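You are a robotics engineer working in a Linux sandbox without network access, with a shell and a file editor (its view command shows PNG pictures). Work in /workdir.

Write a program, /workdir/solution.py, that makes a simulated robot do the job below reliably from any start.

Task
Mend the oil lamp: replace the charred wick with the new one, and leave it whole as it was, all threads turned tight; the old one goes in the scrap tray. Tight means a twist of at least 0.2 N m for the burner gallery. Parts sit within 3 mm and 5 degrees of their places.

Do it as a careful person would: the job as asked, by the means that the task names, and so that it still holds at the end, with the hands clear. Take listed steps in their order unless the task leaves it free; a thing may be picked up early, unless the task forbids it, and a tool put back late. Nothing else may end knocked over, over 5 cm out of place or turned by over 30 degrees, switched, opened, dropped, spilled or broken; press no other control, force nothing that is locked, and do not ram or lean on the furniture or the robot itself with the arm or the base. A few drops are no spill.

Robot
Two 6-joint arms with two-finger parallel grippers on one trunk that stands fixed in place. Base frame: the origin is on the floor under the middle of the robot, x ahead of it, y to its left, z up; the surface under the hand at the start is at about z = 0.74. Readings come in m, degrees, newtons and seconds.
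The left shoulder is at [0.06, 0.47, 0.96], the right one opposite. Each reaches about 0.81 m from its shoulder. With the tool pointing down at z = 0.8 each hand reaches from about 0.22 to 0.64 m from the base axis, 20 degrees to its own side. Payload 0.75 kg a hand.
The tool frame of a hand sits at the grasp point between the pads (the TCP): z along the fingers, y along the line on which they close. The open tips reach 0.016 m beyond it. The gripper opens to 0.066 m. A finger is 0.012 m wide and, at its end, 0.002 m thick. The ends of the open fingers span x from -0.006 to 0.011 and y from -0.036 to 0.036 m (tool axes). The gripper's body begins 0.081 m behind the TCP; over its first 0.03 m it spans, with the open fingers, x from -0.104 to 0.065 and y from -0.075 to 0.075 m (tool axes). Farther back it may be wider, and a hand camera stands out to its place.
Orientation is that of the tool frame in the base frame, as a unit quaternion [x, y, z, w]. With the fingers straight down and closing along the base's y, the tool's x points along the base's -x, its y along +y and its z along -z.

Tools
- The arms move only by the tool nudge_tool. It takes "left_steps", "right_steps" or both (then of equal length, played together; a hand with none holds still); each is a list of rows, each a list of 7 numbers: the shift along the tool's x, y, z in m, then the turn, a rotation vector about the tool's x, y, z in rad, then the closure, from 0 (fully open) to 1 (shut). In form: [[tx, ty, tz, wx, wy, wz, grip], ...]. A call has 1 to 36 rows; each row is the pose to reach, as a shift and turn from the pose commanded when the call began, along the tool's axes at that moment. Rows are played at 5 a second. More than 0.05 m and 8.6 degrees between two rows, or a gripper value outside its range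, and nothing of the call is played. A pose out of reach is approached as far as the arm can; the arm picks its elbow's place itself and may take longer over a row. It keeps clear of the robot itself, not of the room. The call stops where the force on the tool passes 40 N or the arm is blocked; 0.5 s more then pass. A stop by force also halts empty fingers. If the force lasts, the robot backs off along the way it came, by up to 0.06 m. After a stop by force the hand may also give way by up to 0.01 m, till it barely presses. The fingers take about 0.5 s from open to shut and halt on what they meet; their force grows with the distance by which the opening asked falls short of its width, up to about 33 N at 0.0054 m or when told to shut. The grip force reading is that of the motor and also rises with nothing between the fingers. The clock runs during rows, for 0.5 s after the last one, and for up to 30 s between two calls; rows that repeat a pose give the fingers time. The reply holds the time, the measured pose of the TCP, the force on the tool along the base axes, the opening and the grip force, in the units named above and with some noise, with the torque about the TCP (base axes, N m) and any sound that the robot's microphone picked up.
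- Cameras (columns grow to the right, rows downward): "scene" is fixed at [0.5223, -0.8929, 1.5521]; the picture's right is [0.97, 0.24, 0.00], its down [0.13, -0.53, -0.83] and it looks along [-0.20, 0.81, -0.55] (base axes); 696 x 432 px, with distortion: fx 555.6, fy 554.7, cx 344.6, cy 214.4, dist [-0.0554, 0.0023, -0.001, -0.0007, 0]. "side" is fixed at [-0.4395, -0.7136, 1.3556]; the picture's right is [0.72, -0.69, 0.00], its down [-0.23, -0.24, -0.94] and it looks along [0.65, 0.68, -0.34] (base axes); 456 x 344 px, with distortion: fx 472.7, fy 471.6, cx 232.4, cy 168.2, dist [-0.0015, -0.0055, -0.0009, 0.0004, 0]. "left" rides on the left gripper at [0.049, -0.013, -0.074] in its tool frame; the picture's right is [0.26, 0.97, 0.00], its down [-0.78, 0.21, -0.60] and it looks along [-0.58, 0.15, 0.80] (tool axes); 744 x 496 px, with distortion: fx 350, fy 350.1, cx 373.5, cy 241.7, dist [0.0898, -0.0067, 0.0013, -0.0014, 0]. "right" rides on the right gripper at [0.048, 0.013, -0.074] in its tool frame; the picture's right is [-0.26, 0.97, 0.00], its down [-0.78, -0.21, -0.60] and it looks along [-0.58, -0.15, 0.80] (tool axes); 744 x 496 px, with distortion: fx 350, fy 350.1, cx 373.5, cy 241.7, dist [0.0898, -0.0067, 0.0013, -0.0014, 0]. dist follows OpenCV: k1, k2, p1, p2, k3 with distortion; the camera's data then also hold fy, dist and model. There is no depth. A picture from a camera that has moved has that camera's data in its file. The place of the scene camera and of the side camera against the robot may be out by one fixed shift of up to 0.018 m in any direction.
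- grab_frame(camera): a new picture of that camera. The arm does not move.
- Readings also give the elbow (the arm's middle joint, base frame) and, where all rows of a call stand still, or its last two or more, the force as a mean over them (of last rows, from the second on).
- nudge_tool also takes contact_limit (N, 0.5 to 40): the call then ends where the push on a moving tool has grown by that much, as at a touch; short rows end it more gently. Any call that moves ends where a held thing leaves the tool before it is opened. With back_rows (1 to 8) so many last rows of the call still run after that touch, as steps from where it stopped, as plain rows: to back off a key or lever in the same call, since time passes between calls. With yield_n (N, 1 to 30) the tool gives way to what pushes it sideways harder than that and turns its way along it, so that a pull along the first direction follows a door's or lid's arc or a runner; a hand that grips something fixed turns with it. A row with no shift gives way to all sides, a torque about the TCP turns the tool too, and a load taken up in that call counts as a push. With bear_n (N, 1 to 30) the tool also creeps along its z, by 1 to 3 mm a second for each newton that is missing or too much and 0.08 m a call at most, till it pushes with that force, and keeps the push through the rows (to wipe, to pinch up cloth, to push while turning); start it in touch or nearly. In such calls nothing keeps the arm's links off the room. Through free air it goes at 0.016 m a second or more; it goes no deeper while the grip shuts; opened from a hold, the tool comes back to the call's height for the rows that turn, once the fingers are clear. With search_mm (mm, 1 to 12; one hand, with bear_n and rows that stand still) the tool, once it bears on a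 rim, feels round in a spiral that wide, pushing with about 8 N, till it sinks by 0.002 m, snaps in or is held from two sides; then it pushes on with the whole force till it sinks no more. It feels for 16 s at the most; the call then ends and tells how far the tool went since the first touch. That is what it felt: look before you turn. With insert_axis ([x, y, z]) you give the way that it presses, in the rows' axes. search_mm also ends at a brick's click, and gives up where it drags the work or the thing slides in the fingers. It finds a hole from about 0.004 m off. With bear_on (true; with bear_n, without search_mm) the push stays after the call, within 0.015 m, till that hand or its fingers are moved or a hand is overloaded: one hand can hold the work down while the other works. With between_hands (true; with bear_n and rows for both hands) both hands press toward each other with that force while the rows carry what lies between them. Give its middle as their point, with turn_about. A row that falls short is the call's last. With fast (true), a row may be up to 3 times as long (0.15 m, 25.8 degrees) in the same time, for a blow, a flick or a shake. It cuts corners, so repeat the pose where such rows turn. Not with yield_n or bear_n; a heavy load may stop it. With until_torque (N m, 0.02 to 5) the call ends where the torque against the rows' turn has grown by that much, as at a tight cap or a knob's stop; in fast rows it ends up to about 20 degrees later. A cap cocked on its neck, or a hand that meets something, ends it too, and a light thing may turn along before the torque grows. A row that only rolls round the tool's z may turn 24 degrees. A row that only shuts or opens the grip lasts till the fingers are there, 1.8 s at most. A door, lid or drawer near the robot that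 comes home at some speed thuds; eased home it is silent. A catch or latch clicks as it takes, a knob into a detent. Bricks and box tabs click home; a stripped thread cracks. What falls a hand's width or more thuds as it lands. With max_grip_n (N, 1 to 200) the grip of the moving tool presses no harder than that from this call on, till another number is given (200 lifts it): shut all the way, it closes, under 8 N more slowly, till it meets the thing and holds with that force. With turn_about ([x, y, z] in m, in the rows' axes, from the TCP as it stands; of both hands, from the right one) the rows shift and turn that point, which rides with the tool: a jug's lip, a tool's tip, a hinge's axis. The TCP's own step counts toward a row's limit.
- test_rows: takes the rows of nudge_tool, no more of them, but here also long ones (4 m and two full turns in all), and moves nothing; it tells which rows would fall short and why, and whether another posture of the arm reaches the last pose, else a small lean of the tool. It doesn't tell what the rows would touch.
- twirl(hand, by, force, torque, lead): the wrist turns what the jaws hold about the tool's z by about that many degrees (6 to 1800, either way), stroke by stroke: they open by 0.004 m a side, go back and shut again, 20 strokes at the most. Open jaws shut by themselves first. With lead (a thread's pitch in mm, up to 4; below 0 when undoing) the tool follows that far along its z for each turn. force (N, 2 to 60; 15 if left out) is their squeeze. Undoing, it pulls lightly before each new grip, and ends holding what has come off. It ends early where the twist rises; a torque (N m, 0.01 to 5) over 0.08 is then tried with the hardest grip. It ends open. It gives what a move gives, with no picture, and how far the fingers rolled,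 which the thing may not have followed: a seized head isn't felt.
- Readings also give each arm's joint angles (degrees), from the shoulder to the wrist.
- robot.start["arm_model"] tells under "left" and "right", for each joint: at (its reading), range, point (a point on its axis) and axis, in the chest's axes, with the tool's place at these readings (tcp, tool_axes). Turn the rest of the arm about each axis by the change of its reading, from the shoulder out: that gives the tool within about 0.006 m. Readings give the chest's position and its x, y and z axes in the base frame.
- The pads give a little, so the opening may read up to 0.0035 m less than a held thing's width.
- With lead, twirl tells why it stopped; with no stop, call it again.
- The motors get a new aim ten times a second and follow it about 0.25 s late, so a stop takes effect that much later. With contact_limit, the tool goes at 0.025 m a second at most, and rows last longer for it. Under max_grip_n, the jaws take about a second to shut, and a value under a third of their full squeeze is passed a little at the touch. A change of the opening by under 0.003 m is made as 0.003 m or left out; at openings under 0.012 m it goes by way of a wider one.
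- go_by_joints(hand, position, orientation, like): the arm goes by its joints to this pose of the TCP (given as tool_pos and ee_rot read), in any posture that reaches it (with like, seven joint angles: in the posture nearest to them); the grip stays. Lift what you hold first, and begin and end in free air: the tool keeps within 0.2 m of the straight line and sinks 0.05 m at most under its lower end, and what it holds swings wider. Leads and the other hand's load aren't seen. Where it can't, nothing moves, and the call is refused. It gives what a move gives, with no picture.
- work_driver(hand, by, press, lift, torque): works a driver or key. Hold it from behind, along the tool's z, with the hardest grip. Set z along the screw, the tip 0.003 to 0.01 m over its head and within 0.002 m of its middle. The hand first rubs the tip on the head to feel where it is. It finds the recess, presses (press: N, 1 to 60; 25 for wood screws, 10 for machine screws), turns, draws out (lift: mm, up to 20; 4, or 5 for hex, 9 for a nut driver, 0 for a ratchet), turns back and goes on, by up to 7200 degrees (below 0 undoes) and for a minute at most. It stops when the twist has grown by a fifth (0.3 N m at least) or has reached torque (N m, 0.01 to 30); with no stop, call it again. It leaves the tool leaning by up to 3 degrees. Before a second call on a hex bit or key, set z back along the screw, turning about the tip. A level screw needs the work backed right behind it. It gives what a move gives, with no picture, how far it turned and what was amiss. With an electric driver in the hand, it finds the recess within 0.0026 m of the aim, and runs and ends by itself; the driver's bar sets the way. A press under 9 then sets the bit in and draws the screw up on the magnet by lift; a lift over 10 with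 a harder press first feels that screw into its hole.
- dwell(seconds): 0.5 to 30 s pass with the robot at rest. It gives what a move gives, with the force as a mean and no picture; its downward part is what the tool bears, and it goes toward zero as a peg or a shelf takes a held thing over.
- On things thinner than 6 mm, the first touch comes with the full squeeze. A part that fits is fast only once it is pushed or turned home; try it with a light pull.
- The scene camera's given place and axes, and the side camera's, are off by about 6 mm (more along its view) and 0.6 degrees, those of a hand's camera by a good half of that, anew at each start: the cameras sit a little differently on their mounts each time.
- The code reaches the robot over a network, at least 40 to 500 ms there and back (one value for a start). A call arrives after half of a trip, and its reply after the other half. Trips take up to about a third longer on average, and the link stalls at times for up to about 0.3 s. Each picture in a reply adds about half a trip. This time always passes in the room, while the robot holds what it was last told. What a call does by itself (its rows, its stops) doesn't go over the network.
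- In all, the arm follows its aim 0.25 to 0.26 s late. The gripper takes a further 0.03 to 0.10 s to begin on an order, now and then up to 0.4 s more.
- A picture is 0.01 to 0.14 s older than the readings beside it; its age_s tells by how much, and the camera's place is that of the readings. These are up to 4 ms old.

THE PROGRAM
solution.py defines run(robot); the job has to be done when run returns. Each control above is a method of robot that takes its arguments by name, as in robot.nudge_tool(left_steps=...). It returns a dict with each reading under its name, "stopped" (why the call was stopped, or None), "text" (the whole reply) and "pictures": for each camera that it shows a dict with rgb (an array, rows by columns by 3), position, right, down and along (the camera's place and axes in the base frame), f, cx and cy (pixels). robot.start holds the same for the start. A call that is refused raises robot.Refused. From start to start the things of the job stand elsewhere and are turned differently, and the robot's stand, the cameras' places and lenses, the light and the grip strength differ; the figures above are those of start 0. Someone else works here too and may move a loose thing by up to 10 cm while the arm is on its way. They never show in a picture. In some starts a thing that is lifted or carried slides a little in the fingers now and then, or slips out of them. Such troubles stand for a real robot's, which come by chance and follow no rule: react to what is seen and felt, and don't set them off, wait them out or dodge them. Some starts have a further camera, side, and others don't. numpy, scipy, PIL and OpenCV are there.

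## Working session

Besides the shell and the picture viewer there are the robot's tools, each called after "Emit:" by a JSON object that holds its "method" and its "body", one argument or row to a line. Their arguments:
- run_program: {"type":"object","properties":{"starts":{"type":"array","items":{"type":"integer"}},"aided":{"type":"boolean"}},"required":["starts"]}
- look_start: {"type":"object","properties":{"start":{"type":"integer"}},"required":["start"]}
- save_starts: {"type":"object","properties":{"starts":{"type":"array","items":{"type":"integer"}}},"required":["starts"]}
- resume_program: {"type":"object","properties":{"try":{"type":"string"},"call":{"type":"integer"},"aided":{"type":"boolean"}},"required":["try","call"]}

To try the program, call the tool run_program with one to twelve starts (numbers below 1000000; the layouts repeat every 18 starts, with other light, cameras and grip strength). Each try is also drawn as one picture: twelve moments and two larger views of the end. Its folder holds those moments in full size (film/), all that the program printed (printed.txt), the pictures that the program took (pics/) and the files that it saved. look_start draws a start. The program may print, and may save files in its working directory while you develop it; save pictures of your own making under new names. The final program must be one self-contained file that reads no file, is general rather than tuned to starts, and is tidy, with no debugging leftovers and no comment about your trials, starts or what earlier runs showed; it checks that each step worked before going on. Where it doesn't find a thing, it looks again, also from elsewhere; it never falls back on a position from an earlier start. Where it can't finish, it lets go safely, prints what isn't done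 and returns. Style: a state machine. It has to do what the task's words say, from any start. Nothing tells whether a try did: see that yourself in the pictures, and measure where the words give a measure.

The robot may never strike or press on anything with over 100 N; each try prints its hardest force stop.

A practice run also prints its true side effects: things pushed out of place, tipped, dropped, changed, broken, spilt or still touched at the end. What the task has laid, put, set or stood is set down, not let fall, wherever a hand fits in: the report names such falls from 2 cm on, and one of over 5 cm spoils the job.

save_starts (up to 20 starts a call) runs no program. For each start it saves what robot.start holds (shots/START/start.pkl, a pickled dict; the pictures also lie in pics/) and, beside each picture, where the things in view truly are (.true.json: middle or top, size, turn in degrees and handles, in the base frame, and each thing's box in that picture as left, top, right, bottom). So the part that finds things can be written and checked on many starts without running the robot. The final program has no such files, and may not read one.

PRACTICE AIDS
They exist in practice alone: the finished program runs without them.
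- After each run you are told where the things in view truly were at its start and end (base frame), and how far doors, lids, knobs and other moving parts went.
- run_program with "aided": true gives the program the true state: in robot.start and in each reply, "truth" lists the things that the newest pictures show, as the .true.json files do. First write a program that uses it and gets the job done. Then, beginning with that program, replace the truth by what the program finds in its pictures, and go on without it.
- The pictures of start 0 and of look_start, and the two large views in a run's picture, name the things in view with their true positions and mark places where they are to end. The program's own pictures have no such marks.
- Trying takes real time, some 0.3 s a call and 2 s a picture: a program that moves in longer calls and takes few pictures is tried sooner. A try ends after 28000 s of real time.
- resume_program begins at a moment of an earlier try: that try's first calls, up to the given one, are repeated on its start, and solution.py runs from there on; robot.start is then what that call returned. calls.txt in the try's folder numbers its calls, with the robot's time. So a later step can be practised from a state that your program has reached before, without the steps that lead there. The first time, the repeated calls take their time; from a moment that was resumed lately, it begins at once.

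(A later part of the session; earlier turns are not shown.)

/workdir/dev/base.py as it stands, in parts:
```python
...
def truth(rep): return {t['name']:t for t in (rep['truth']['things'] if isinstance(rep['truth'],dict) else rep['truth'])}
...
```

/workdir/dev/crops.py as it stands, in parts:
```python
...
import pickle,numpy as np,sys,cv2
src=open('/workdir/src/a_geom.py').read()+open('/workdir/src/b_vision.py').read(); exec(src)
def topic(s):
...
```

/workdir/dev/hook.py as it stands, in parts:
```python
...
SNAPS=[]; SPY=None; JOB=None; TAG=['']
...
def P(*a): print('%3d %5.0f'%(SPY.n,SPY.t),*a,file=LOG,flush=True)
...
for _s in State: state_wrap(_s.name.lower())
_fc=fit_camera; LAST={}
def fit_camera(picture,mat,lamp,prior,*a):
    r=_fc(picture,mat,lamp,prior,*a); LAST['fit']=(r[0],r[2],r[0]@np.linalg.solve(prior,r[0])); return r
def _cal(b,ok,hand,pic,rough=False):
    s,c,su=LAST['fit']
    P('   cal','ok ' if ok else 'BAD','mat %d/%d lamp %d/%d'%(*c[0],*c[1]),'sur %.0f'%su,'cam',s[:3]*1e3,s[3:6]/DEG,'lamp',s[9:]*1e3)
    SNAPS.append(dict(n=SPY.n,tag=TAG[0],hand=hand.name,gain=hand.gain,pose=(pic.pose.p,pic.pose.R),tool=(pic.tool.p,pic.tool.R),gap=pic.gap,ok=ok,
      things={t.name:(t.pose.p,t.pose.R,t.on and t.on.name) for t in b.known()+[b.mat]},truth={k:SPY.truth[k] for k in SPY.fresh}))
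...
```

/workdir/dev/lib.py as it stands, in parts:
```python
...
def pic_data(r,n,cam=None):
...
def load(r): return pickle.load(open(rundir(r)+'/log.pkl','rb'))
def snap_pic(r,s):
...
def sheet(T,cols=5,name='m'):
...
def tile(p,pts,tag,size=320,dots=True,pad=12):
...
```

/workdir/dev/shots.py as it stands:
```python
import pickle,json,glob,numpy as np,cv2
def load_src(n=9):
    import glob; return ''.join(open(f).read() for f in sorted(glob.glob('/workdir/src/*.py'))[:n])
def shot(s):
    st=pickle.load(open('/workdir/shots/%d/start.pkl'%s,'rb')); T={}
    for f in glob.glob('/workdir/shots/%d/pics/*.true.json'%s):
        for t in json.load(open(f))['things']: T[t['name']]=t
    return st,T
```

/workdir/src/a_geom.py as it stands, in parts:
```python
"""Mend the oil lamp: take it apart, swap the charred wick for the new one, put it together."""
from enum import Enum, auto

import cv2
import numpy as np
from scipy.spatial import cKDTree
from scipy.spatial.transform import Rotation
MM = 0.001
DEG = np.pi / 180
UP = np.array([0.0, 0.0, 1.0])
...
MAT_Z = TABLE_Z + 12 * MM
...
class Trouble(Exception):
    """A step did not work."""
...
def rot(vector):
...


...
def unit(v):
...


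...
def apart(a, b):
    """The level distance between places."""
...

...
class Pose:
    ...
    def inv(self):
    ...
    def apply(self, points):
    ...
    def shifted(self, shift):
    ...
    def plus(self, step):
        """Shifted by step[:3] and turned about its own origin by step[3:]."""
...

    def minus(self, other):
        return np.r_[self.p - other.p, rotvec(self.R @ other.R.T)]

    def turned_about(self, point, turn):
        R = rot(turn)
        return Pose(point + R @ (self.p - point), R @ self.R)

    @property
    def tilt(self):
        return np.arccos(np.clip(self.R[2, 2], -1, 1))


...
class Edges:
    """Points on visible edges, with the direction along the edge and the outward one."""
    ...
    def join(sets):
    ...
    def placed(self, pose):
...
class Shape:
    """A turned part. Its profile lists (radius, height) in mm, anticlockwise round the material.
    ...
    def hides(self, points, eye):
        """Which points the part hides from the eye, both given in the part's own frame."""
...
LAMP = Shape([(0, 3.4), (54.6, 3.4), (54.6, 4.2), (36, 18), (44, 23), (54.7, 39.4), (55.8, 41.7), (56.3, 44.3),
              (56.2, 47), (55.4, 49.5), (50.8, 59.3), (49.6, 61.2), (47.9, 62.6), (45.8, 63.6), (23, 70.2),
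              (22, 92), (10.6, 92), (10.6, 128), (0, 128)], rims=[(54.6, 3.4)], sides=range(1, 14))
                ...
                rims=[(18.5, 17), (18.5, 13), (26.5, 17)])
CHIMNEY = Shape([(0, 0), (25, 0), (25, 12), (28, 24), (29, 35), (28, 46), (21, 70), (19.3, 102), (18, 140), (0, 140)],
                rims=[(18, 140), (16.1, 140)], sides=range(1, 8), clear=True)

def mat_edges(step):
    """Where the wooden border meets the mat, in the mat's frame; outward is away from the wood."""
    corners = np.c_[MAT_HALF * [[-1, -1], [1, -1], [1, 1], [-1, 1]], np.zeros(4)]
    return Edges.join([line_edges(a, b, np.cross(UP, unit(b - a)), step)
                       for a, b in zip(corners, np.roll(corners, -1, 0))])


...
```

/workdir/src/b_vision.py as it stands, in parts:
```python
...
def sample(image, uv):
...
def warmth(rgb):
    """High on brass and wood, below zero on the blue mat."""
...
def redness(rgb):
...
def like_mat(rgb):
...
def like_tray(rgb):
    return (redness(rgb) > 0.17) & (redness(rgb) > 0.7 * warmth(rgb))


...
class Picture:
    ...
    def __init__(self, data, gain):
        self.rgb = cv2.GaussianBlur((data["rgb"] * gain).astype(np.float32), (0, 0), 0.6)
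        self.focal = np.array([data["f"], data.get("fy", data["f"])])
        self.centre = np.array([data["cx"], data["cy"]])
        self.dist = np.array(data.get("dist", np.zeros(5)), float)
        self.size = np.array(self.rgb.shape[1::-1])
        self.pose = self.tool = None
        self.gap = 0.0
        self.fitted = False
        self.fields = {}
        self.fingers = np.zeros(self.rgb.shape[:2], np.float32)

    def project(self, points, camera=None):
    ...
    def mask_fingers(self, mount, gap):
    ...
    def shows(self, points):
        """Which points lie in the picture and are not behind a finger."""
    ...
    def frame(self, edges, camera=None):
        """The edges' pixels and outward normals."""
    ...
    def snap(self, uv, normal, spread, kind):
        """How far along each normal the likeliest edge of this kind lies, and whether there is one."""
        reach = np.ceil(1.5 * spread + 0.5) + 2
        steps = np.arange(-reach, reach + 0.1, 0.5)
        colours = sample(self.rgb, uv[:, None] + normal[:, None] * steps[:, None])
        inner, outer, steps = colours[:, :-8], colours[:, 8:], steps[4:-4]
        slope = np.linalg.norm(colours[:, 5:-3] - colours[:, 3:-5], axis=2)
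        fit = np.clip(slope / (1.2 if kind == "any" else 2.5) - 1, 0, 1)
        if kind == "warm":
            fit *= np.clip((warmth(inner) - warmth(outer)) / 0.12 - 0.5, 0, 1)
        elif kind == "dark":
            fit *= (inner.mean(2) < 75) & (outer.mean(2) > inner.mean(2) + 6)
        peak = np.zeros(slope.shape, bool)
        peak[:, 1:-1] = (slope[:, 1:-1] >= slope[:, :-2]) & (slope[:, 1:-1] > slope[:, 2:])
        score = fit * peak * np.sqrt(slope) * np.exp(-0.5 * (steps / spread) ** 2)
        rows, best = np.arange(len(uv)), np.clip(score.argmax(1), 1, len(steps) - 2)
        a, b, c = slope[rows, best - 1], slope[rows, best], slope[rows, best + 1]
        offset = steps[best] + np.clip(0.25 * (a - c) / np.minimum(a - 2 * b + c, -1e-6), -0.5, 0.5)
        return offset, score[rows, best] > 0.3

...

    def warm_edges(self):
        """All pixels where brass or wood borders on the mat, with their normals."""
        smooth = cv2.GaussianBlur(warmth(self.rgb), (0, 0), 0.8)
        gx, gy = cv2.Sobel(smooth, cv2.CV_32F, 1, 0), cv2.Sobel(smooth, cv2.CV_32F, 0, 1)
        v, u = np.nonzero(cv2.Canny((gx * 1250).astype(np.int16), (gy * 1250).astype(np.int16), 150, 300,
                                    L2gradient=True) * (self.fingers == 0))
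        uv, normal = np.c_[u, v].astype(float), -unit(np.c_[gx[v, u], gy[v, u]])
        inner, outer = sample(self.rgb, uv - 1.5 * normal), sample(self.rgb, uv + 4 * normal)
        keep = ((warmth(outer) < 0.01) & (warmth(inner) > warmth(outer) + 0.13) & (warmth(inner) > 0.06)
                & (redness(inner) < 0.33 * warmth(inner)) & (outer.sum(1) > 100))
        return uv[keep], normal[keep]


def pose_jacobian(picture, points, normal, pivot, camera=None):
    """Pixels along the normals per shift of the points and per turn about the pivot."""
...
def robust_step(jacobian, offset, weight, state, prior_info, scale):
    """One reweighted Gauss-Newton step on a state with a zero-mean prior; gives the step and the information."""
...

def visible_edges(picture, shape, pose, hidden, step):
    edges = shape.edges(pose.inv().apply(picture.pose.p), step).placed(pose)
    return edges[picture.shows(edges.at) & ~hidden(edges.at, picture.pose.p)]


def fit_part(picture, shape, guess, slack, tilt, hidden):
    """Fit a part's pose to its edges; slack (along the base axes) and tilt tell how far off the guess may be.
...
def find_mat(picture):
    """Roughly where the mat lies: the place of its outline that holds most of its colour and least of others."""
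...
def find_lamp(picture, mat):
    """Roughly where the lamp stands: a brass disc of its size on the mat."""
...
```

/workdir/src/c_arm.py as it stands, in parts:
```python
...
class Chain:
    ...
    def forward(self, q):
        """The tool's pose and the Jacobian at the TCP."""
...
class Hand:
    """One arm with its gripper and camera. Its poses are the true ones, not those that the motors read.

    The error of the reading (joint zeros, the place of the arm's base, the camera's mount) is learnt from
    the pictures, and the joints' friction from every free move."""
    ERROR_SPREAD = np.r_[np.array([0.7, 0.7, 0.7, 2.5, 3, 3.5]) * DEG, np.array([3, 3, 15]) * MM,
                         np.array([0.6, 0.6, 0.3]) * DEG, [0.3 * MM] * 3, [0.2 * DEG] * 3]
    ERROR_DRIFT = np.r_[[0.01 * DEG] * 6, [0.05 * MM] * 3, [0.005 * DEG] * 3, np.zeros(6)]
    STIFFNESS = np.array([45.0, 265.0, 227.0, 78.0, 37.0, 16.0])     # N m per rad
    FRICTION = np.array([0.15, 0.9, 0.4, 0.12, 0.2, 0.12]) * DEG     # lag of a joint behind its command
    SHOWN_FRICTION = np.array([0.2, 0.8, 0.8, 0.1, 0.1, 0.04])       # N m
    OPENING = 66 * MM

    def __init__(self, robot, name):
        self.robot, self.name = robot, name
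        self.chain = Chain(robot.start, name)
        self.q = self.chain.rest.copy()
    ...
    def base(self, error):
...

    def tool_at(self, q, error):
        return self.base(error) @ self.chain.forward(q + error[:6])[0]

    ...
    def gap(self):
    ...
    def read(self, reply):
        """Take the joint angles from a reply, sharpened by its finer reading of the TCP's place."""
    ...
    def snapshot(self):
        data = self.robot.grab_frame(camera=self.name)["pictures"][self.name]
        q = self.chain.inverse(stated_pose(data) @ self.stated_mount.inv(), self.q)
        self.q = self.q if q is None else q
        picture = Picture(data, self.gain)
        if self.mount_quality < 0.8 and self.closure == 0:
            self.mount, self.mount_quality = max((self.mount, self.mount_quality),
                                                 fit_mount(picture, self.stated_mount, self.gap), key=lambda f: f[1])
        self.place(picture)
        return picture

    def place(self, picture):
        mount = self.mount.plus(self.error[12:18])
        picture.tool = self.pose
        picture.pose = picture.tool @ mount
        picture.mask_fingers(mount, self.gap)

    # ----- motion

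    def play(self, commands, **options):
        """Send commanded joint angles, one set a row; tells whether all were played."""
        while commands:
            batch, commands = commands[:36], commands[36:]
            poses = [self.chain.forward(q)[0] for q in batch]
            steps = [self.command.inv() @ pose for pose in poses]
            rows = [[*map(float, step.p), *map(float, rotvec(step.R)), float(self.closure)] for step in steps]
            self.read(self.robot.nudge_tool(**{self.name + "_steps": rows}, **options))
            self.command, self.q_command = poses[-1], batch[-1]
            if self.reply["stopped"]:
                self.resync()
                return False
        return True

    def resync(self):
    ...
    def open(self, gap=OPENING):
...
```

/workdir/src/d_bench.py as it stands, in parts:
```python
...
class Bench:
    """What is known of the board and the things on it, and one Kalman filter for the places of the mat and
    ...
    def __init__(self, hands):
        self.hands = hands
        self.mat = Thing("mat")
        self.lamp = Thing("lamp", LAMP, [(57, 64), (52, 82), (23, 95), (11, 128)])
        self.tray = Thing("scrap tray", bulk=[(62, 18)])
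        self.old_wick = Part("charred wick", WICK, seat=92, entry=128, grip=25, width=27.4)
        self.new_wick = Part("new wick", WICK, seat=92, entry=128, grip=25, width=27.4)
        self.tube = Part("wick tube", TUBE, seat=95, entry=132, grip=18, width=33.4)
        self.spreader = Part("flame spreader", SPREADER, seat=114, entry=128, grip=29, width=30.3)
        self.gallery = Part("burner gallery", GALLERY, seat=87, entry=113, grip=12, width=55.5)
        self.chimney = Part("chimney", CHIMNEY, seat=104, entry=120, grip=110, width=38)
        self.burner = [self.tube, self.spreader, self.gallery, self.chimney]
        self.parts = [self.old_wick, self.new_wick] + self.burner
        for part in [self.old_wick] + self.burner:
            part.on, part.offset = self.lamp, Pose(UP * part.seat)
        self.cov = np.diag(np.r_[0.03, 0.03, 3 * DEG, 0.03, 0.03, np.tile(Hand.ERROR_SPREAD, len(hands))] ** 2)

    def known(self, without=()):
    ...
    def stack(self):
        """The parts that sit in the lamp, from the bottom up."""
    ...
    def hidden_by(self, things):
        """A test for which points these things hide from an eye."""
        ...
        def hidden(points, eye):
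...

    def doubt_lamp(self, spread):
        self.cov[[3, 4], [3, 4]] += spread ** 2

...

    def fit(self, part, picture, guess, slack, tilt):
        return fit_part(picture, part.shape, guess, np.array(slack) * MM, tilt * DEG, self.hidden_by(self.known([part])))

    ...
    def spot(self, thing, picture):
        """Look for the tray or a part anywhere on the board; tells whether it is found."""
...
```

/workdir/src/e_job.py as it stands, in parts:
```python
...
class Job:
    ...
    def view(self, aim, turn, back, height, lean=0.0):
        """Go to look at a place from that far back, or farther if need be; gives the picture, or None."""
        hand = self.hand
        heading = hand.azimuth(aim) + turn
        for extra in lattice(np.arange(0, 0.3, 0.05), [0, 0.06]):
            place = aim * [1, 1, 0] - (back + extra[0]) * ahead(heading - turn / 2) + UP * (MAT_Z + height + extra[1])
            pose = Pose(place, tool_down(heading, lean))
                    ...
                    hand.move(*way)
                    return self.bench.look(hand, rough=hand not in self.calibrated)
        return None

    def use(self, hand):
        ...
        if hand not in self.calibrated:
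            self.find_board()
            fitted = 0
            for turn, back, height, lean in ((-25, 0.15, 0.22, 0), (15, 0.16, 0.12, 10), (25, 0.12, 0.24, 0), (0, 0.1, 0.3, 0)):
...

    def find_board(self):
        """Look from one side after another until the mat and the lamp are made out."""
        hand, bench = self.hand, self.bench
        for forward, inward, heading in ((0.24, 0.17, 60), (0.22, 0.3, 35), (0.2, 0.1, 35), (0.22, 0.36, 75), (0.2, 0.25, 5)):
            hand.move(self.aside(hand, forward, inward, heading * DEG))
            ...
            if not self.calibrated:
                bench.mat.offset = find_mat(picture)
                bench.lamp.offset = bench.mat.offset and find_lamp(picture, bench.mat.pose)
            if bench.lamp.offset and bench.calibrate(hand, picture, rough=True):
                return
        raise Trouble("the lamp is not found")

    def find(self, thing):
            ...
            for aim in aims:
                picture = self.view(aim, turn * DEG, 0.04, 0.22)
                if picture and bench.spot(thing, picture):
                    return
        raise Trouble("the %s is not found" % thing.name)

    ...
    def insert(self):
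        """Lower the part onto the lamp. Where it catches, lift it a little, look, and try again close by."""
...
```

```bash
cd /workdir && python3 - <<'EOF'
b=open('src/b_vision.py').read()
i=b.index('def fit_camera'); j=b.index('def visible_edges')
b=b[:i]+'''def match_site(picture, mat, lamp, hidden, spread, rough):
    """Match the edges of the mat and the lamp to those of the picture, at most about spread pixels away.

    Gives, for each match: the pixels that it moves for a change of the camera's pose (6 numbers), the mat's
    (x, y, turn) and the lamp's (x, y); the pixels that it is off; its weight; and whether it is the mat's."""
    eye = picture.pose.p - lamp.p
    outline = LAMP.edges(eye, 1.5 * MM)
    outline = outline[np.hypot(outline.at[:, 0], outline.at[:, 1]) > 42 * MM].placed(lamp)
    border = mat_edges(4 * MM).placed(mat)
    edges = Edges.join([outline, border[~LAMP.hides(border.at - lamp.p, eye)]])
    keep = picture.shows(edges.at) & ~hidden(edges.at, picture.pose.p)
    edges, is_mat = edges[keep], (np.arange(len(edges)) >= len(outline))[keep]
    uv, normal = picture.frame(edges)
    moves = pose_jacobian(picture, edges.at, normal, picture.pose.p)
    of_mat = np.c_[moves[:, :2], np.cross(edges.at - mat.p, moves[:, :3])[:, 2]]
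    jacobian = np.c_[-moves, of_mat * is_mat[:, None], moves[:, :2] * ~is_mat[:, None]]
    if rough and len(uv) and len(picture.warm_edges[0]):
        seen, seen_normal = picture.warm_edges
        stretch = 3 * spread + 10
        distance, k = cKDTree(np.c_[uv, stretch * normal]).query(np.c_[seen, stretch * seen_normal])
        weight = 0.5 / spread ** 2 / (1 + (distance / (spread + 3)) ** 2) ** 2
        return jacobian[k], np.sum((seen - uv[k]) * normal[k], 1), weight, is_mat[k]
    offset, found = picture.snap(uv, normal, spread, "warm")
    return jacobian, offset, found * np.where(is_mat, 1.0, 0.5), is_mat


'''+b[j:]
b=b.replace('''            fit *= np.clip((warmth(inner) - warmth(outer)) / 0.12 - 0.5, 0, 1)
''','''            fit *= np.clip((warmth(inner) - warmth(outer)) / 0.12 - 0.5, 0, 1) * ~like_tray(inner)
''')
b=b.replace('''    return (redness(rgb) > 0.17) & (redness(rgb) > 0.7 * warmth(rgb))''','''    return (redness(rgb) > 0.09) & (redness(rgb) > 0.6 * warmth(rgb))''')
b=b.replace('''    def warm_edges(self):''','''    @cached_property
    def warm_edges(self):''')
b=b.replace("keep = ((warmth(outer) < 0.01) & (warmth(inner) > warmth(outer) + 0.13)","keep = (like_mat(outer) & (warmth(inner) > warmth(outer) + 0.13)")
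b=b.replace("(redness(inner) < 0.33 * warmth(inner)) & (outer.sum(1) > 100))","(redness(inner) < 0.33 * warmth(inner)))")
b=b.replace("self.pose = self.tool = None","self.pose = self.tool = self.q = None")
open('src/b_vision.py','w').write(b)
a=open('src/a_geom.py').read()
a=a.replace('from enum import Enum, auto\n','from enum import Enum, auto\nfrom functools import cached_property\n').replace('from scipy.spatial import cKDTree','from scipy.linalg import block_diag\nfrom scipy.spatial import cKDTree')
open('src/a_geom.py','w').write(a)

c=open('src/c_arm.py').read()
c=c.replace("[0.3 * MM] * 3, [0.2 * DEG] * 3]","[0.4 * MM] * 3, [0.2 * DEG] * 3]")
c=c.replace('''    STIFFNESS =''','''    LOCAL_SPREAD = np.repeat([0.3 * MM, 0.05 * DEG], 3)              # what that leaves unexplained at any one pose
    STIFFNESS =''')
i=c.index('    def tool_at('); j=c.index('    @property\n    def gap(')
c=c[:i]+'''    def tool_at(self, q, error, local):
        return (self.base(error) @ self.chain.forward(q + error[:6])[0]).plus(local)

    def camera_jacobian(self, q):
        """How the camera's pose changes with the arm's 18 errors and the 6 local ones."""
        poses = [self.tool_at(q, e[:18], e[18:]) @ self.mount.plus(e[12:18])
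                 for e in np.r_[self.error, self.local] + 1e-6 * np.eye(25, 24)]
        return np.stack([pose.minus(poses[-1]) for pose in poses[:-1]], 1) / 1e-6

    @property
    def pose(self):
        return self.tool_at(self.q, self.error, self.local)

'''+c[j:]
i=c.index('        self.place(picture)\n        return picture'); j=c.index('    # ----- motion')
c=c[:i]+'''        picture.q = self.q
        picture.mask_fingers(self.mount.plus(self.error[12:18]), self.gap)
        self.place(picture)
        return picture

    def place(self, picture):
        picture.tool = self.tool_at(picture.q, self.error, self.local)
        picture.pose = picture.tool @ self.mount.plus(self.error[12:18])

'''+c[j:]
open('src/c_arm.py','w').write(c)

d=open('src/d_bench.py').read()
d=d.replace('''        self.cov = np.diag(''','''        self.state = np.zeros(5 + 18 * len(hands))
        self.cov = np.diag(''')
i=d.index('    def doubt_lamp'); j=d.index('    def fit(self')
d=d[:i]+'''    def adopt(self, state):
        self.state = state.copy()
        self.mat.offset = Pose(np.r_[state[:2], MAT_Z], rot(UP * state[2]))
        self.lamp.offset = Pose(np.r_[state[3:5], MAT_Z])
        for hand, error in zip(self.hands, self.state[5:].reshape(-1, 18)):
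            hand.error = error

    def doubt_lamp(self, spread):
        self.cov[[3, 4], [3, 4]] += spread ** 2

    def calibrate(self, hand, pictures, rough=False, prior=None):
        """Correct the filter by the edges of the mat and the lamp in these pictures, all at once.

        Tells whether the edges are where they should be; if not, nothing changes."""
        before, size = (self.state, hand.local), len(self.state)
        mean, cov = prior or (self.state, self.cov)
        own, extra = 5 + 18 * self.hands.index(hand) + np.arange(18), 6 * len(pictures)
        prior_info = block_diag(np.linalg.inv(cov), np.diag(np.tile(Hand.LOCAL_SPREAD, len(pictures)) ** -2.0))
        change, maps = np.r_[self.state - mean, np.zeros(extra)], np.zeros((len(pictures), 11, size + extra))
        maps[:, 6:, :5] = np.eye(5)
        for k, picture in enumerate(pictures):
            maps[k][:6, np.r_[own, size + 6 * k + np.arange(6)]] = hand.camera_jacobian(picture.q)
        coarse = list(np.repeat([40, 28, 20, 14, 10, 7, 5], 2)) if rough else []
        for stage, spread in enumerate(coarse + [7, 4, 2, 1, 1]):
            matches, wide = [], stage < len(coarse)
            for picture, hand.local, into in zip(pictures, change[size:].reshape(-1, 6), maps):
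                hand.place(picture)
                jacobian, *rest = match_site(picture, self.mat.pose, self.lamp.pose,
                                             self.hidden_by(self.known([self.lamp])), spread, wide)
                matches.append((jacobian @ into, *rest))
            jacobian, offset, weight, is_mat = map(np.concatenate, zip(*matches))
            step, info = robust_step(jacobian, offset, weight, change, prior_info, spread * (1 if wide else 0.5))
            change = change + step
            self.adopt(mean + change[:size])
        agree = (weight > 0) & (abs(offset) < 1)
        self.last = [(np.sum(agree & kind), np.sum(kind)) for kind in (is_mat, ~is_mat)], change @ prior_info @ change, change
        agreed = (all(np.sum(agree & kind) >= 0.3 * np.sum(kind) - 12 for kind in (is_mat, ~is_mat))
                  and change @ prior_info @ change < 100 + extra * 3)
        if agreed:
            self.cov, hand.local = np.linalg.inv(info)[:size, :size], change[-6:]
            self.cov[own, own] += Hand.ERROR_DRIFT ** 2
        else:
            self.adopt(before[0])
            hand.local = before[1]
        hand.place(pictures[-1])
        return agreed

    def look(self, hand):
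        """Take a picture and find the hand's true pose by it. A lamp that has been moved is found again."""
        picture = hand.snapshot()
        picture.fitted = self.calibrate(hand, [picture])
        if not picture.fitted:
            state, cov = self.state, self.cov.copy()
            lamp = find_lamp(picture, self.mat.pose) or self.lamp.pose
            self.adopt(np.r_[state[:3], lamp.p[:2], state[5:]])
            self.doubt_lamp(20 * MM)
            picture.fitted = self.calibrate(hand, [picture], rough=True)
            if not picture.fitted:
                self.adopt(state)
                self.cov = cov
        return picture

'''+d[j:]
open('src/d_bench.py','w').write(d)

e=open('src/e_job.py').read()
e=e.replace('''        """Go to look at a place from that far back, or farther if need be; gives the picture, or None."""''','''        """Go to face a place from that far back, or farther if need be; tells whether there is such a pose."""''')
e=e.replace('''                    return self.bench.look(hand, rough=hand not in self.calibrated)
        return None''','''                    return True
        return False''')
i=e.index('            self.find_board()\n'); j=e.index('    def find_board')
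e=e[:i]+'''            self.calibrate()
            self.calibrated.append(hand)

    def calibrate(self):
        """Look at the lamp from several sides, fitting all pictures so far after each one."""
        hand, bench = self.hand, self.bench
        pictures, prior = self.find_board()
        for turn, back, height, lean in ((-25, 0.15, 0.22, 0), (25, 0.14, 0.14, 12), (-50, 0.1, 0.2, 0), (0, 0.1, 0.3, 0)):
            if self.view(bench.lamp.pose.p, turn * DEG, back, height, lean * DEG):
                picture = hand.snapshot()
                if bench.calibrate(hand, pictures + [picture], True, prior):
                    pictures.append(picture)
        if len(pictures) < 3:
            raise Trouble("the %s camera does not make out the lamp" % hand.name)

'''+e[j:]
e=e.replace('''        """Look from one side after another until the mat and the lamp are made out."""''','''        """Look from one side after another until the mat and the lamp are made out.

        Gives that picture in a list, and what the filter held before it."""''')
e=e.replace('''                bench.mat.offset = find_mat(picture)
                bench.lamp.offset = bench.mat.offset and find_lamp(picture, bench.mat.pose)
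            if bench.lamp.offset and bench.calibrate(hand, picture, rough=True):
                return
''','''                mat = find_mat(picture)
                lamp = mat and find_lamp(picture, mat)
                if not lamp:
                    continue
                bench.adopt(np.r_[mat.p[:2], 0, lamp.p[:2], bench.state[5:]])
            prior = bench.state, bench.cov
            if bench.calibrate(hand, [picture], rough=True):
                return [picture], prior
''')
e=e.replace('''                picture = self.view(aim, turn * DEG, 0.04, 0.22)
                if picture and bench.spot(thing, picture):
''','''                if self.view(aim, turn * DEG, 0.04, 0.22) and bench.spot(thing, bench.look(self.hand)):
''')
open('src/e_job.py','w').write(e)

h=open('dev/hook.py').read()
i=h.index('_fc=fit_camera'); j=h.index("    SNAPS.append")
h=h[:i]+'''def _cal(b,ok,hand,pics,rough=False,prior=None):
    c,su,s=b.last; pic=pics[-1]; L=SPY.truth.get('oil lamp')
    P('   cal','ok ' if ok else 'BAD','mat %d/%d lamp %d/%d'%(*c[0],*c[1]),'sur %.0f'%su,'dlamp',s[3:5]*1e3,'local',s[-6:-3]*1e3,'lamp-mat',b.mat.pose.inv().apply(b.lamp.pose.p)[:2]*1e3,'n',len(pics),'err',hand.error[:6]/DEG if len(pics)>1 else '')
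'''+h[j:]
open('dev/hook.py','w').write(h)
EOF
cat > /tmp/a4.py <<'EOF'
import sys; sys.path.insert(0,'/workdir/dev')
from lib import *
from shots import shot
st,T=shot(0)
r='012_start0'
class R:
    start=st
    def grab_frame(s,camera): return dict(pictures={camera:pic_data(r,s.n)})
rb=R(); hs=[Hand(rb,'left'),Hand(rb,'right')]; b=Bench(hs); h=hs[0]; pics=[]
for n in (3,5,7,9,12,14):
    rb.n=n; p=h.snapshot(); pics.append(p); t=time.time()
    if n==3:
        m=find_mat(p); l=find_lamp(p,m); b.adopt(np.r_[m.p[:2],0,l.p[:2],b.state[5:]]); prior=b.state,b.cov; print(m.p,l.p)
    ok=b.calibrate(h,pics,True,prior); c,su,s=b.last
    print(n,ok,np.array(c).ravel(),'%.0f'%su,'lamp',b.lamp.pose.p*1e3,'lamp-mat',b.mat.pose.inv().apply(b.lamp.pose.p)[:2]*1e3,'yaw %.2f'%(b.state[2]/DEG),h.error[:6]/DEG,h.error[9:12]/DEG,'%.1fs'%(time.time()-t))
    print('    ',b.spot(b.tray,p),b.tray.offset and b.tray.pose.p*1e3-b.lamp.pose.p*1e3,b.spot(b.new_wick,p),b.new_wick.offset and b.new_wick.pose.p*1e3-b.lamp.pose.p*1e3)
EOF
python3 /tmp/a4.py
```

```text
[ 0.31  0.13  0.75] [ 0.34  0.14  0.75]
3 False [ 159  239   61  301] 1 lamp [ 343.00  144.00  752.00] lamp-mat [ 35.00  16.00] yaw 0.00 [ 0.00  0.00  0.00  0.00  0.00  0.00] [ 0.00  0.00  0.00] 0.3s
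     False None True [   6.76 -130.73   -0.00]
5 False [ 312  451   93  614] 2 lamp [ 343.00  144.00  752.00] lamp-mat [ 35.00  16.00] yaw 0.00 [ 0.00  0.00  0.00  0.00  0.00  0.00] [ 0.00  0.00  0.00] 0.4s
     False None True [  11.59 -126.07   -0.01]
7 True [ 430  561  707  932] 3 lamp [ 364.80  126.44  752.00] lamp-mat [40.21 -0.14] yaw 0.20 [ 0.09  0.02 -0.22 -1.07 -1.01  1.67] [-0.05  0.29 -0.02] 0.6s
     False None False [   6.76 -109.91   -0.01]
9 True [  623   794   926  1222] 3 lamp [ 364.52  126.91  752.00] lamp-mat [40.17 -0.07] yaw 0.20 [ 0.08 -0.14 -0.10 -1.10 -1.02  1.65] [-0.09  0.33 -0.02] 0.8s
     True [  35.48 -248.91    0.00] True [   6.15 -112.25   -0.00]
12 True [  774   946  1038  1347] 4 lamp [ 364.35  127.41  752.00] lamp-mat [ 40.18   0.15] yaw 0.16 [ 0.08 -0.28  0.14 -1.16 -1.21  1.60] [-0.12  0.43 -0.01] 1.1s
     True [  31.65 -249.41    0.00] True [   6.08 -112.19   -0.01]
14 True [  888  1081  1148  1504] 5 lamp [ 364.31  127.56  752.00] lamp-mat [ 40.18   0.16] yaw 0.19 [ 0.08 -0.27  0.16 -1.16 -1.21  1.64] [-0.14  0.40 -0.02] 1.4s
     False [  31.78 -249.40    0.00] True [   6.32 -112.19   -0.01]
```

```bash
cd /workdir && python3 - <<'EOF'
b=open('src/b_vision.py').read()
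b=b.replace('''    outline = outline[np.hypot(outline.at[:, 0], outline.at[:, 1]) > 42 * MM].placed(lamp)
''','''    beside = outline.at + 1.5 * MM * unit(outline.out) - eye
    against_mat = ~LAMP.hides(eye - beside * eye[2] / np.minimum(beside[:, 2:], -MM), eye)
    outline = outline[against_mat & (apart(outline.at, 0) > 42 * MM)].placed(lamp)
''')
open('src/b_vision.py','w').write(b)
EOF
python3 /tmp/a4.py
cat > /tmp/a5.py <<'EOF'
import sys; sys.path.insert(0,'/workdir/dev')
from lib import *
from shots import shot
for s in range(18):
  st,T=shot(s)
  class R:
    start=st
    def grab_frame(s,camera): return dict(pictures={camera:st['pictures'][camera]})
  for k in (0,1):
    rb=R(); hs=[Hand(rb,'left'),Hand(rb,'right')]; b=Bench(hs); h=hs[k]; p=h.snapshot()
    m=find_mat(p); l=find_lamp(p,m)
    if not l: continue
    b.adopt(np.r_[m.p[:2],0,l.p[:2],b.state[5:]]); ok=b.calibrate(h,[p],True); c,su,_=b.last
    print(s,k,ok,np.array(c).ravel(),'%.0f'%su,'lamp',(b.lamp.pose.p-T['oil lamp']['centre'])[:2]*1e3,'lamp-mat',b.mat.pose.inv().apply(b.lamp.pose.p)[:2]*1e3,'yaw %.2f'%(b.state[2]/DEG),h.error[:6]/DEG)
EOF
python3 /tmp/a5.py
```

```text
[ 0.31  0.13  0.75] [ 0.34  0.14  0.75]
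3 True [ 166  239  243  251] 1 lamp [ 357.26  126.48  752.00] lamp-mat [40.54 -0.11] yaw -0.87 [-0.02 -0.11 -0.03 -0.72 -0.61  0.49] [-0.02 -0.09  0.00] 0.4s
     False None True [   3.92 -112.09   -0.01]
5 True [ 312  437  478  497] 2 lamp [ 364.31  125.87  752.00] lamp-mat [40.12 -0.15] yaw -0.33 [ 0.05  0.06 -0.10 -1.11 -1.32  1.13] [-0.03  0.31 -0.01] 0.5s
     False None True [   4.98 -112.08   -0.02]
7 True [ 430  561  687  711] 3 lamp [ 364.81  126.43  752.00] lamp-mat [40.19 -0.16] yaw 0.16 [ 0.08 -0.01 -0.20 -1.06 -1.03  1.62] [-0.04  0.29 -0.01] 1.0s
     False None False [   5.86 -112.02   -0.02]
9 True [ 623  794  889  936] 3 lamp [ 364.63  126.81  752.00] lamp-mat [40.15 -0.08] yaw 0.18 [ 0.08 -0.14 -0.12 -1.09 -1.01  1.63] [-0.09  0.31 -0.01] 1.2s
     True [  35.37 -248.81    0.00] True [   6.09 -112.22   -0.00]
12 True [  771   944   990  1039] 4 lamp [ 364.50  127.37  752.00] lamp-mat [ 40.15   0.16] yaw 0.16 [ 0.08 -0.26  0.15 -1.16 -1.22  1.60] [-0.13  0.40 -0.01] 1.1s
     True [  31.50 -249.37    0.00] True [   6.05 -112.22   -0.01]
14 True [  886  1080  1107  1197] 5 lamp [ 364.44  127.52  752.00] lamp-mat [ 40.17   0.15] yaw 0.20 [ 0.08 -0.24  0.18 -1.16 -1.24  1.64] [-0.15  0.37 -0.02] 1.4s
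     False [  31.62 -249.34    0.00] True [   6.31 -112.18   -0.01]
0 1 True [ 132  154  237  240] 3 lamp [ 5.20 -4.91] lamp-mat [ 40.52   0.33] yaw 0.39 [ 0.15 -0.18 -0.07 -1.19 -1.42 -0.79]
1 1 True [ 136  137  170  170] 5 lamp [ 7.01 -4.09] lamp-mat [ 40.40   0.73] yaw -1.70 [-0.07 -0.28 -0.13  1.74 -1.54 -1.45]
2 0 True [ 142  158  110  130] 3 lamp [ 0.04  1.36] lamp-mat [40.41 -3.22] yaw -0.00 [-0.19 -0.08 -0.05  2.25 -0.36  0.47]
2 1 True [ 130  150  178  187] 2 lamp [ 3.79  2.63] lamp-mat [ 39.52   0.12] yaw -0.21 [-0.11 -0.15 -0.06  1.60 -1.02  0.35]
3 1 True [ 115  115  163  163] 2 lamp [ 6.53  0.58] lamp-mat [ 39.13   0.25] yaw -2.04 [ 0.10 -0.09 -0.03  0.21 -0.00 -2.70]
4 0 True [ 163  174  178  194] 3 lamp [-1.54 -2.17] lamp-mat [40.37 -0.01] yaw -1.92 [-0.11 -0.19 -0.07  0.10 -1.15  2.10]
5 1 True [ 121  139  138  140] 3 lamp [ -0.78 -23.43] lamp-mat [ 43.44   4.65] yaw -0.39 [ 0.22 -0.10 -0.04 -2.13  0.02 -1.69]
6 0 True [ 162  163  203  206] 3 lamp [-5.61 -1.81] lamp-mat [ 40.00   0.16] yaw -1.94 [ 0.11  0.14  0.09 -1.60  1.80  1.30]
6 1 True [ 147  147  199  201] 4 lamp [ 4.55 -1.04] lamp-mat [ 38.94   0.01] yaw -0.41 [ 0.29 -0.05  0.01 -2.37 -0.06 -2.15]
7 1 True [ 129  129  152  155] 4 lamp [ 4.72  2.90] lamp-mat [39.60 -0.25] yaw -1.60 [-0.14 -0.18 -0.06  2.51 -0.89 -0.87]
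8 0 True [ 134  139  176  223] 2 lamp [-2.47 -8.33] lamp-mat [ 38.63   1.41] yaw 1.11 [-0.07  0.17  0.09  1.36  2.04 -0.77]
8 1 True [ 115  115  116  116] 2 lamp [-2.24  0.76] lamp-mat [ 39.09   1.43] yaw 0.03 [ 0.16  0.02  0.05 -1.49  1.01 -1.27]
9 0 True [ 192  204  144  163] 2 lamp [-6.20 12.14] lamp-mat [41.80 -3.72] yaw 0.81 [-0.13 -0.08 -0.05  1.82  0.34 -0.24]
9 1 True [ 120  129  118  121] 1 lamp [ -6.29 -11.66] lamp-mat [ 42.75   2.81] yaw 0.93 [-0.09 -0.17 -0.08  0.59 -0.28  1.38]
10 1 True [ 124  140  128  135] 1 lamp [-0.44 -8.46] lamp-mat [ 41.17   2.08] yaw 0.23 [ 0.10 -0.06 -0.02 -1.01  0.01 -0.36]
11 0 True [ 180  198  169  212] 1 lamp [-0.02 -1.35] lamp-mat [39.87 -0.13] yaw -0.51 [-0.06 -0.05 -0.01  0.84  0.09  0.93]
12 1 True [ 126  135  127  131] 3 lamp [-2.71  0.02] lamp-mat [ 40.42   1.24] yaw 0.80 [-0.17 -0.17 -0.07  1.57 -0.69  1.73]
13 1 True [ 115  122  154  163] 2 lamp [ 0.59 -2.65] lamp-mat [ 40.65   0.69] yaw 0.16 [-0.04 -0.16 -0.06  0.76 -0.85  0.19]
14 0 True [ 125  152  111  115] 11 lamp [  2.39  12.11] lamp-mat [40.72 -0.64] yaw -0.68 [ 0.34 -0.07 -0.04 -5.69 -0.71 -1.48]
14 1 True [ 156  156  142  147] 2 lamp [ 1.50 -1.10] lamp-mat [ 40.42   0.21] yaw -1.03 [-0.02 -0.15 -0.05  1.75 -0.70 -0.77]
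15 0 True [ 164  171  187  234] 1 lamp [ 2.79  4.52] lamp-mat [39.96 -1.77] yaw -0.21 [-0.03 -0.12 -0.04  0.27 -0.56  0.36]
15 1 True [ 128  128  153  153] 3 lamp [-3.39  8.64] lamp-mat [39.21 -0.73] yaw -1.28 [-0.17  0.05  0.06  2.48  1.36 -0.27]
16 0 True [ 120  120  108  124] 2 lamp [ 5.49  0.44] lamp-mat [ 39.56   2.57] yaw 1.91 [ 0.17  0.08  0.08 -1.88  1.24 -2.93]
16 1 True [ 171  171  150  158] 2 lamp [ 0.36  3.36] lamp-mat [39.38 -0.08] yaw 0.89 [ 0.04 -0.16 -0.06  0.15 -0.92  0.66]
17 0 True [ 130  142  186  215] 3 lamp [-0.93 -3.13] lamp-mat [39.79 -0.56] yaw 0.17 [-0.21 -0.03  0.00  2.77  0.36  0.70]
17 1 True [ 131  131  157  163] 1 lamp [ 1.14 -2.34] lamp-mat [ 39.47   1.01] yaw 0.30 [ 0.19  0.04  0.04 -1.30  0.43 -1.03]
```

```bash
cd /workdir && cat > /tmp/a6.py <<'EOF'
import sys; sys.path.insert(0,'/workdir/dev')
from lib import *
from shots import shot
st,T=shot(0)
class R: start=st
h=Hand(R,'left'); r='011_start0'; S=load(r)[0]; TT=[]
def get(i):
    s=dict(S[i],hand='left',gain=h.gain); return snap_pic(r,s),s
for dots in (False,True):
  for i in (1,3,5,8,9):
    p,s=get(i); t=s['truth']['lamp chimney']; pose=Pose([*t['centre'][:2],t['foot_top_z'][0]])
    if i>=8: pose,q=fit_part(p,CHIMNEY,pose,[1.5*MM,1.5*MM,0.2*MM],0.2*DEG,none)
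    e=visible_edges(p,CHIMNEY,pose,none,3*MM); TT.append(tile(p,e.at,s['tag'],380,dots))
sheet(TT,5)
EOF
python3 /tmp/a6.py
```

```text
(no output)
```

View /workdir/pics/m.jpg

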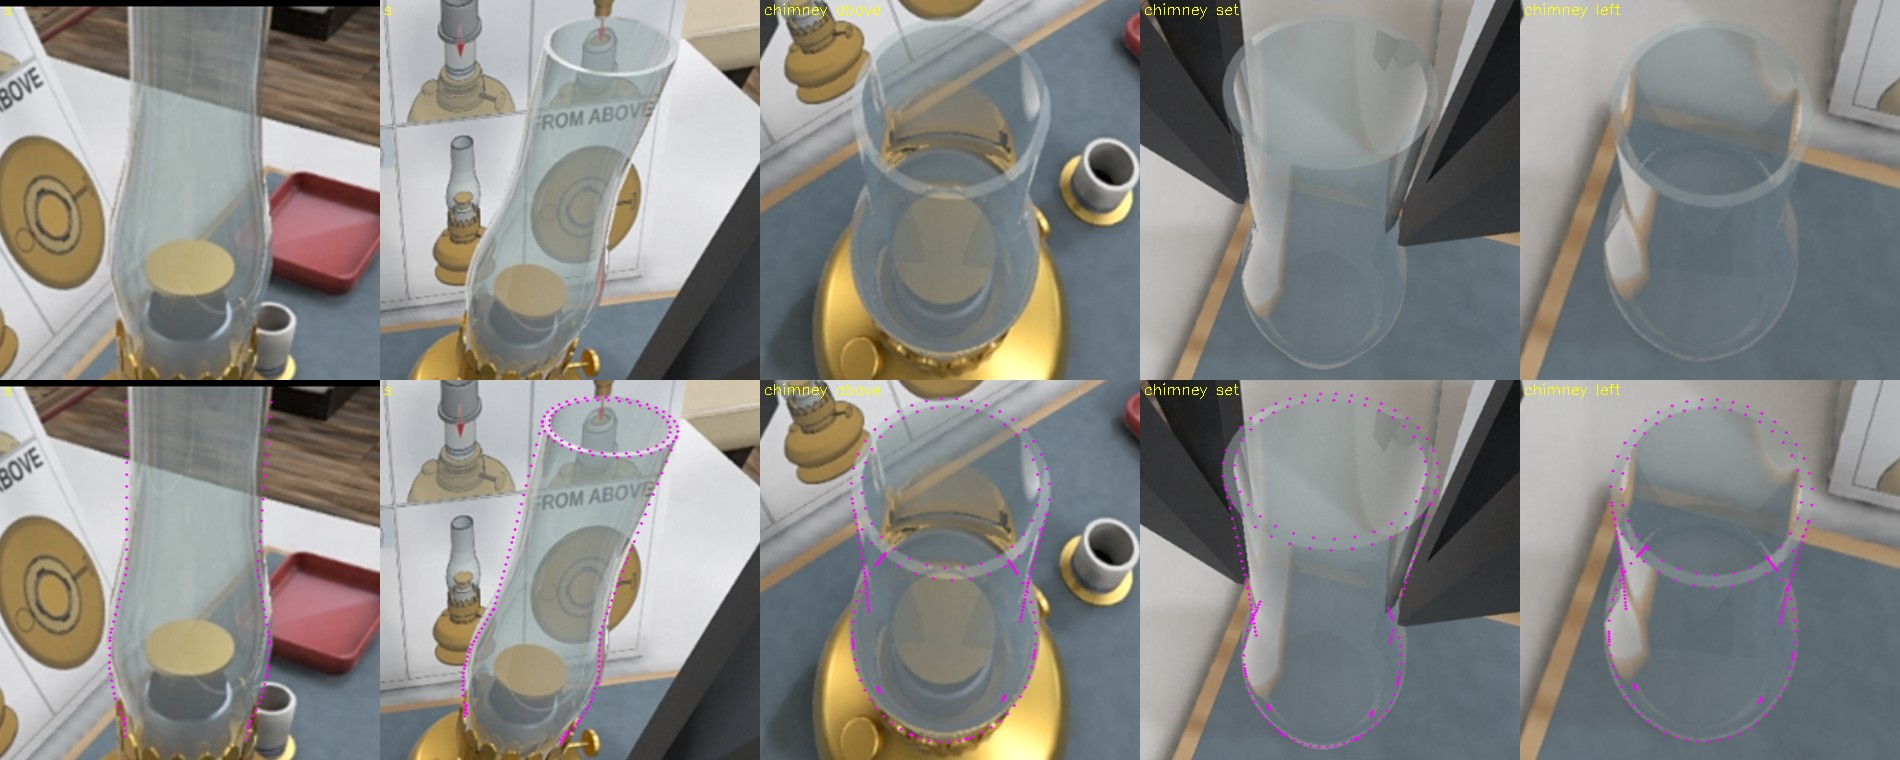

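```bash
cd /workdir && cat > /tmp/a7.py <<'EOF'
import sys; sys.path.insert(0,'/workdir/dev')
from lib import *
from shots import shot
st,T=shot(0)
class R: start=st
h=Hand(R,'left'); r='011_start0'; S=load(r)[0]
def get(i):
    s=dict(S[i],hand='left',gain=h.gain); return snap_pic(r,s),s
# side views: plot the gradient against radius offset for each height
rows=[]
for i in (1,2,3,4):
    p,s=get(i); pose=Pose([.36,.125,.856]); eye=p.pose.p-pose.p
    e=CHIMNEY.edges(eye,1.0*MM); z=e.at[:,2]*1e3; k=z<139.5; e=e[k].placed(pose); z=z[k]; k=p.shows(e.at); e=e[k]; z=z[k]
    off=np.arange(-3,3.01,0.1); out=unit(e.out*[1,1,0])
    I=np.sqrt(sample(p.rgb,p.project(e.at[:,None]+out[:,None]*off[None,:,None]*MM))); G=np.linalg.norm(I[:,2:]-I[:,:-2],axis=2); G/=G.max(1,keepdims=True)+0.02
    r0=np.interp(z,CHIMNEY.profile[1:-1,1]*1e3,CHIMNEY.profile[1:-1,0]*1e3)
    print(i,end=': ')
    for z0 in range(16,140,8):
        k=abs(z-z0)<4
        if k.sum()>3:
            g=G[k].mean(0); pk=[j for j in range(1,len(g)-1) if g[j]>=g[j-1] and g[j]>g[j+1] and g[j]>0.7*g.max()]
            print(z0,[round(float(r0[k].mean()+off[j+1]),1) for j in pk],end=' ')
    print()
EOF
python3 /tmp/a7.py
```

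```text
1: 16 [24.1, 24.4, 24.7, 25.7, 26.0, 26.2, 26.5, 27.0, 27.4, 27.6, 28.0, 28.2, 28.7] 24 [25.9, 26.2] 32 [26.5, 26.8, 27.4, 27.8] 40 [27.0, 27.5, 28.2, 28.5, 29.0] 48 [27.0, 28.8, 29.0] 56 [25.3, 25.6, 27.3, 27.5] 64 [24.9] 72 [23.3] 80 [19.6, 20.9, 21.7] 88 [17.5, 17.7, 18.8, 19.1, 19.5, 20.0] 96 [17.3] 104 [16.9, 18.6] 112 [16.7, 18.4] 
2: 16 [25.0, 25.7, 26.7, 26.9, 28.8] 24 [25.7, 25.9, 29.8] 32 [27.2] 40 [27.0, 27.5, 28.1, 28.7] 
3: 16 [25.9, 26.2, 26.9, 27.1, 27.9, 28.1, 28.4, 28.6] 24 [25.7, 26.5, 27.0, 27.8, 28.1] 32 [26.7, 27.3, 28.0] 40 [25.7, 26.9, 28.9] 48 [28.5, 28.8, 29.3] 56 [27.4, 27.6] 64 [24.7, 25.5] 72 [21.4, 21.6, 22.6, 23.0, 23.8] 80 [20.2, 21.3, 21.6, 21.8] 88 [18.2, 18.6, 19.0, 19.2, 19.6, 20.1] 96 [18.9, 19.1] 104 [16.6, 18.6] 112 [17.8] 120 [18.2] 128 [18.0, 18.5, 18.8] 136 [15.6, 18.1] 
4: 16 [28.1] 24 [27.0, 27.2, 28.0, 28.3, 28.6, 28.9] 32 [28.1, 28.6] 40 [29.1] 48 [28.9] 56 [26.1, 26.5, 27.3, 27.5] 64 [23.7] 72 [22.0, 22.5, 23.0, 23.4] 80 [20.1, 20.5, 21.0, 21.3, 22.4] 88 [17.3, 18.8, 19.2, 19.6, 20.0] 96 [16.9] 104 [16.4, 18.3] 112 [18.4] 120 [18.3] 128 [18.3] 136 [15.5, 18.1] 
```

```bash
cd /workdir && python3 - <<'EOF'
a=open('src/a_geom.py').read()
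i=a.index('CHIMNEY = '); j=a.index('def mat_edges')
a=a[:i]+'''CHIMNEY = Shape([(0, 0), (25, 0), (25.4, 12), (27.6, 24), (28.7, 34), (29, 42), (28.6, 49), (27.2, 56), (21.2, 80),
                 (19.5, 89), (18.5, 102), (18, 140), (0, 140)], rims=[(18, 140), (16.1, 140)], sides=range(1, 11), clear=True)


'''+a[j:]
open('src/a_geom.py','w').write(a)
EOF
cat > /tmp/a8.py <<'EOF'
import sys; sys.path.insert(0,'/workdir/dev')
from lib import *
from shots import shot
st,T=shot(0)
class R: start=st
h=Hand(R,'left'); r='011_start0'; S=load(r)[0]; TT=[]
def get(i):
    s=dict(S[i],hand='left',gain=h.gain); return snap_pic(r,s),s
rng=np.random.default_rng(0)
for i in (1,3,4,5,6,7,8,9):
    p,s=get(i); t=s['truth']['lamp chimney']; true=Pose([*t['centre'][:2],t['foot_top_z'][0]])
    for k in range(3):
        g=true.shifted(rng.normal(size=3)*MM*(k>0)).turned_about(true.p+UP*.11,np.r_[rng.normal(size=2),0]*DEG*(k>0))
        pose,q=fit_part(p,CHIMNEY,g,[1.5*MM,1.5*MM,2.5*MM],1.5*DEG,none); print(s['tag'],'q %.2f'%q,'foot',(pose.p-true.p)*1e3,'top',(pose.apply(UP*.14)-true.p-UP*.14)*1e3)
    TT.append(tile(p,visible_edges(p,CHIMNEY,pose,none,3*MM).at,s['tag'],380))
    print('   decoy',[round(fit_part(p,CHIMNEY,true.shifted(d),[3*MM,3*MM,.3*MM],.2*DEG,none)[1],2) for d in ([0,.03,0],[-.03,0,0],[0.02,-.02,0])])
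sheet(TT,4)
EOF
python3 /tmp/a8.py
```

```text
s q 0.83 foot [ 1.65 -4.19  0.25] top [ 0.22 -0.35  0.19]
s q 0.86 foot [ 1.96 -4.62  0.38] top [-0.53  0.91  0.24]
s q 0.69 foot [ 0.32  0.64  0.55] top [-0.64  0.31  0.55]
   decoy [0.48, 0.27, 0.75]
s q 0.80 foot [ 0.75 -0.51  0.06] top [ 0.38 -0.41  0.06]
s q 0.80 foot [ 0.70 -0.48  0.07] top [ 0.35 -0.39  0.07]
s q 0.80 foot [ 0.73 -0.51  0.06] top [ 0.38 -0.41  0.06]
   decoy [0.23, 0.19, 0.42]
s q 0.82 foot [-0.23  0.09  0.66] top [-0.17  0.12  0.66]
s q 0.83 foot [-0.43  0.24  0.56] top [-0.07  0.04  0.56]
s q 0.81 foot [-0.40  0.30  0.79] top [-0.29  0.24  0.79]
   decoy [0.23, 0.2, 0.33]
chimney above q 0.74 foot [ 0.21 -0.60  0.34] top [ 0.01 -0.08  0.33]
chimney above q 0.76 foot [ 1.65 -0.40  0.18] top [ 0.04 -0.16  0.17]
chimney above q 0.79 foot [ 2.00 -1.55  0.24] top [ 0.05 -0.12  0.21]
   decoy [0.16, 0.31, 0.34]
chimney at q 0.74 foot [-0.33 -0.25  0.35] top [-0.03 -0.03  0.35]
chimney at q 0.42 foot [ 2.03 -0.14  2.04] top [-3.32 -0.73  1.94]
chimney at q 0.48 foot [-2.03 -1.60 -1.17] top [ 2.37 -0.67 -1.25]
   decoy [0.16, 0.17, 0.23]
chimney grip q 0.74 foot [-0.83 -0.58  0.55] top [ 0.05  0.02  0.54]
chimney grip q 0.55 foot [ 1.86 -2.36  1.22] top [-1.43  0.72  1.15]
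chimney grip q 0.51 foot [-1.00 -2.85  0.07] top [ 3.07 -0.57 -0.01]
   decoy [0.17, 0.18, 0.23]
chimney set q 0.77 foot [ 0.06  0.39  0.06] top [-0.57  1.32  0.06]
chimney set q 0.65 foot [ 1.79 -1.19 -0.09] top [-0.45  1.44 -0.13]
chimney set q 0.59 foot [-0.64 -0.76 -0.52] top [ 0.51  1.32 -0.54]
   decoy [0.16, 0.18, 0.11]
chimney left q 0.75 foot [ 0.07  0.25 -0.14] top [-0.56  0.74 -0.15]
chimney left q 0.79 foot [-0.07  0.46 -0.12] top [-0.57  0.72 -0.12]
chimney left q 0.70 foot [-0.46  1.00 -0.10] top [-0.56  0.70 -0.11]
   decoy [0.18, 0.2, 0.09]
```

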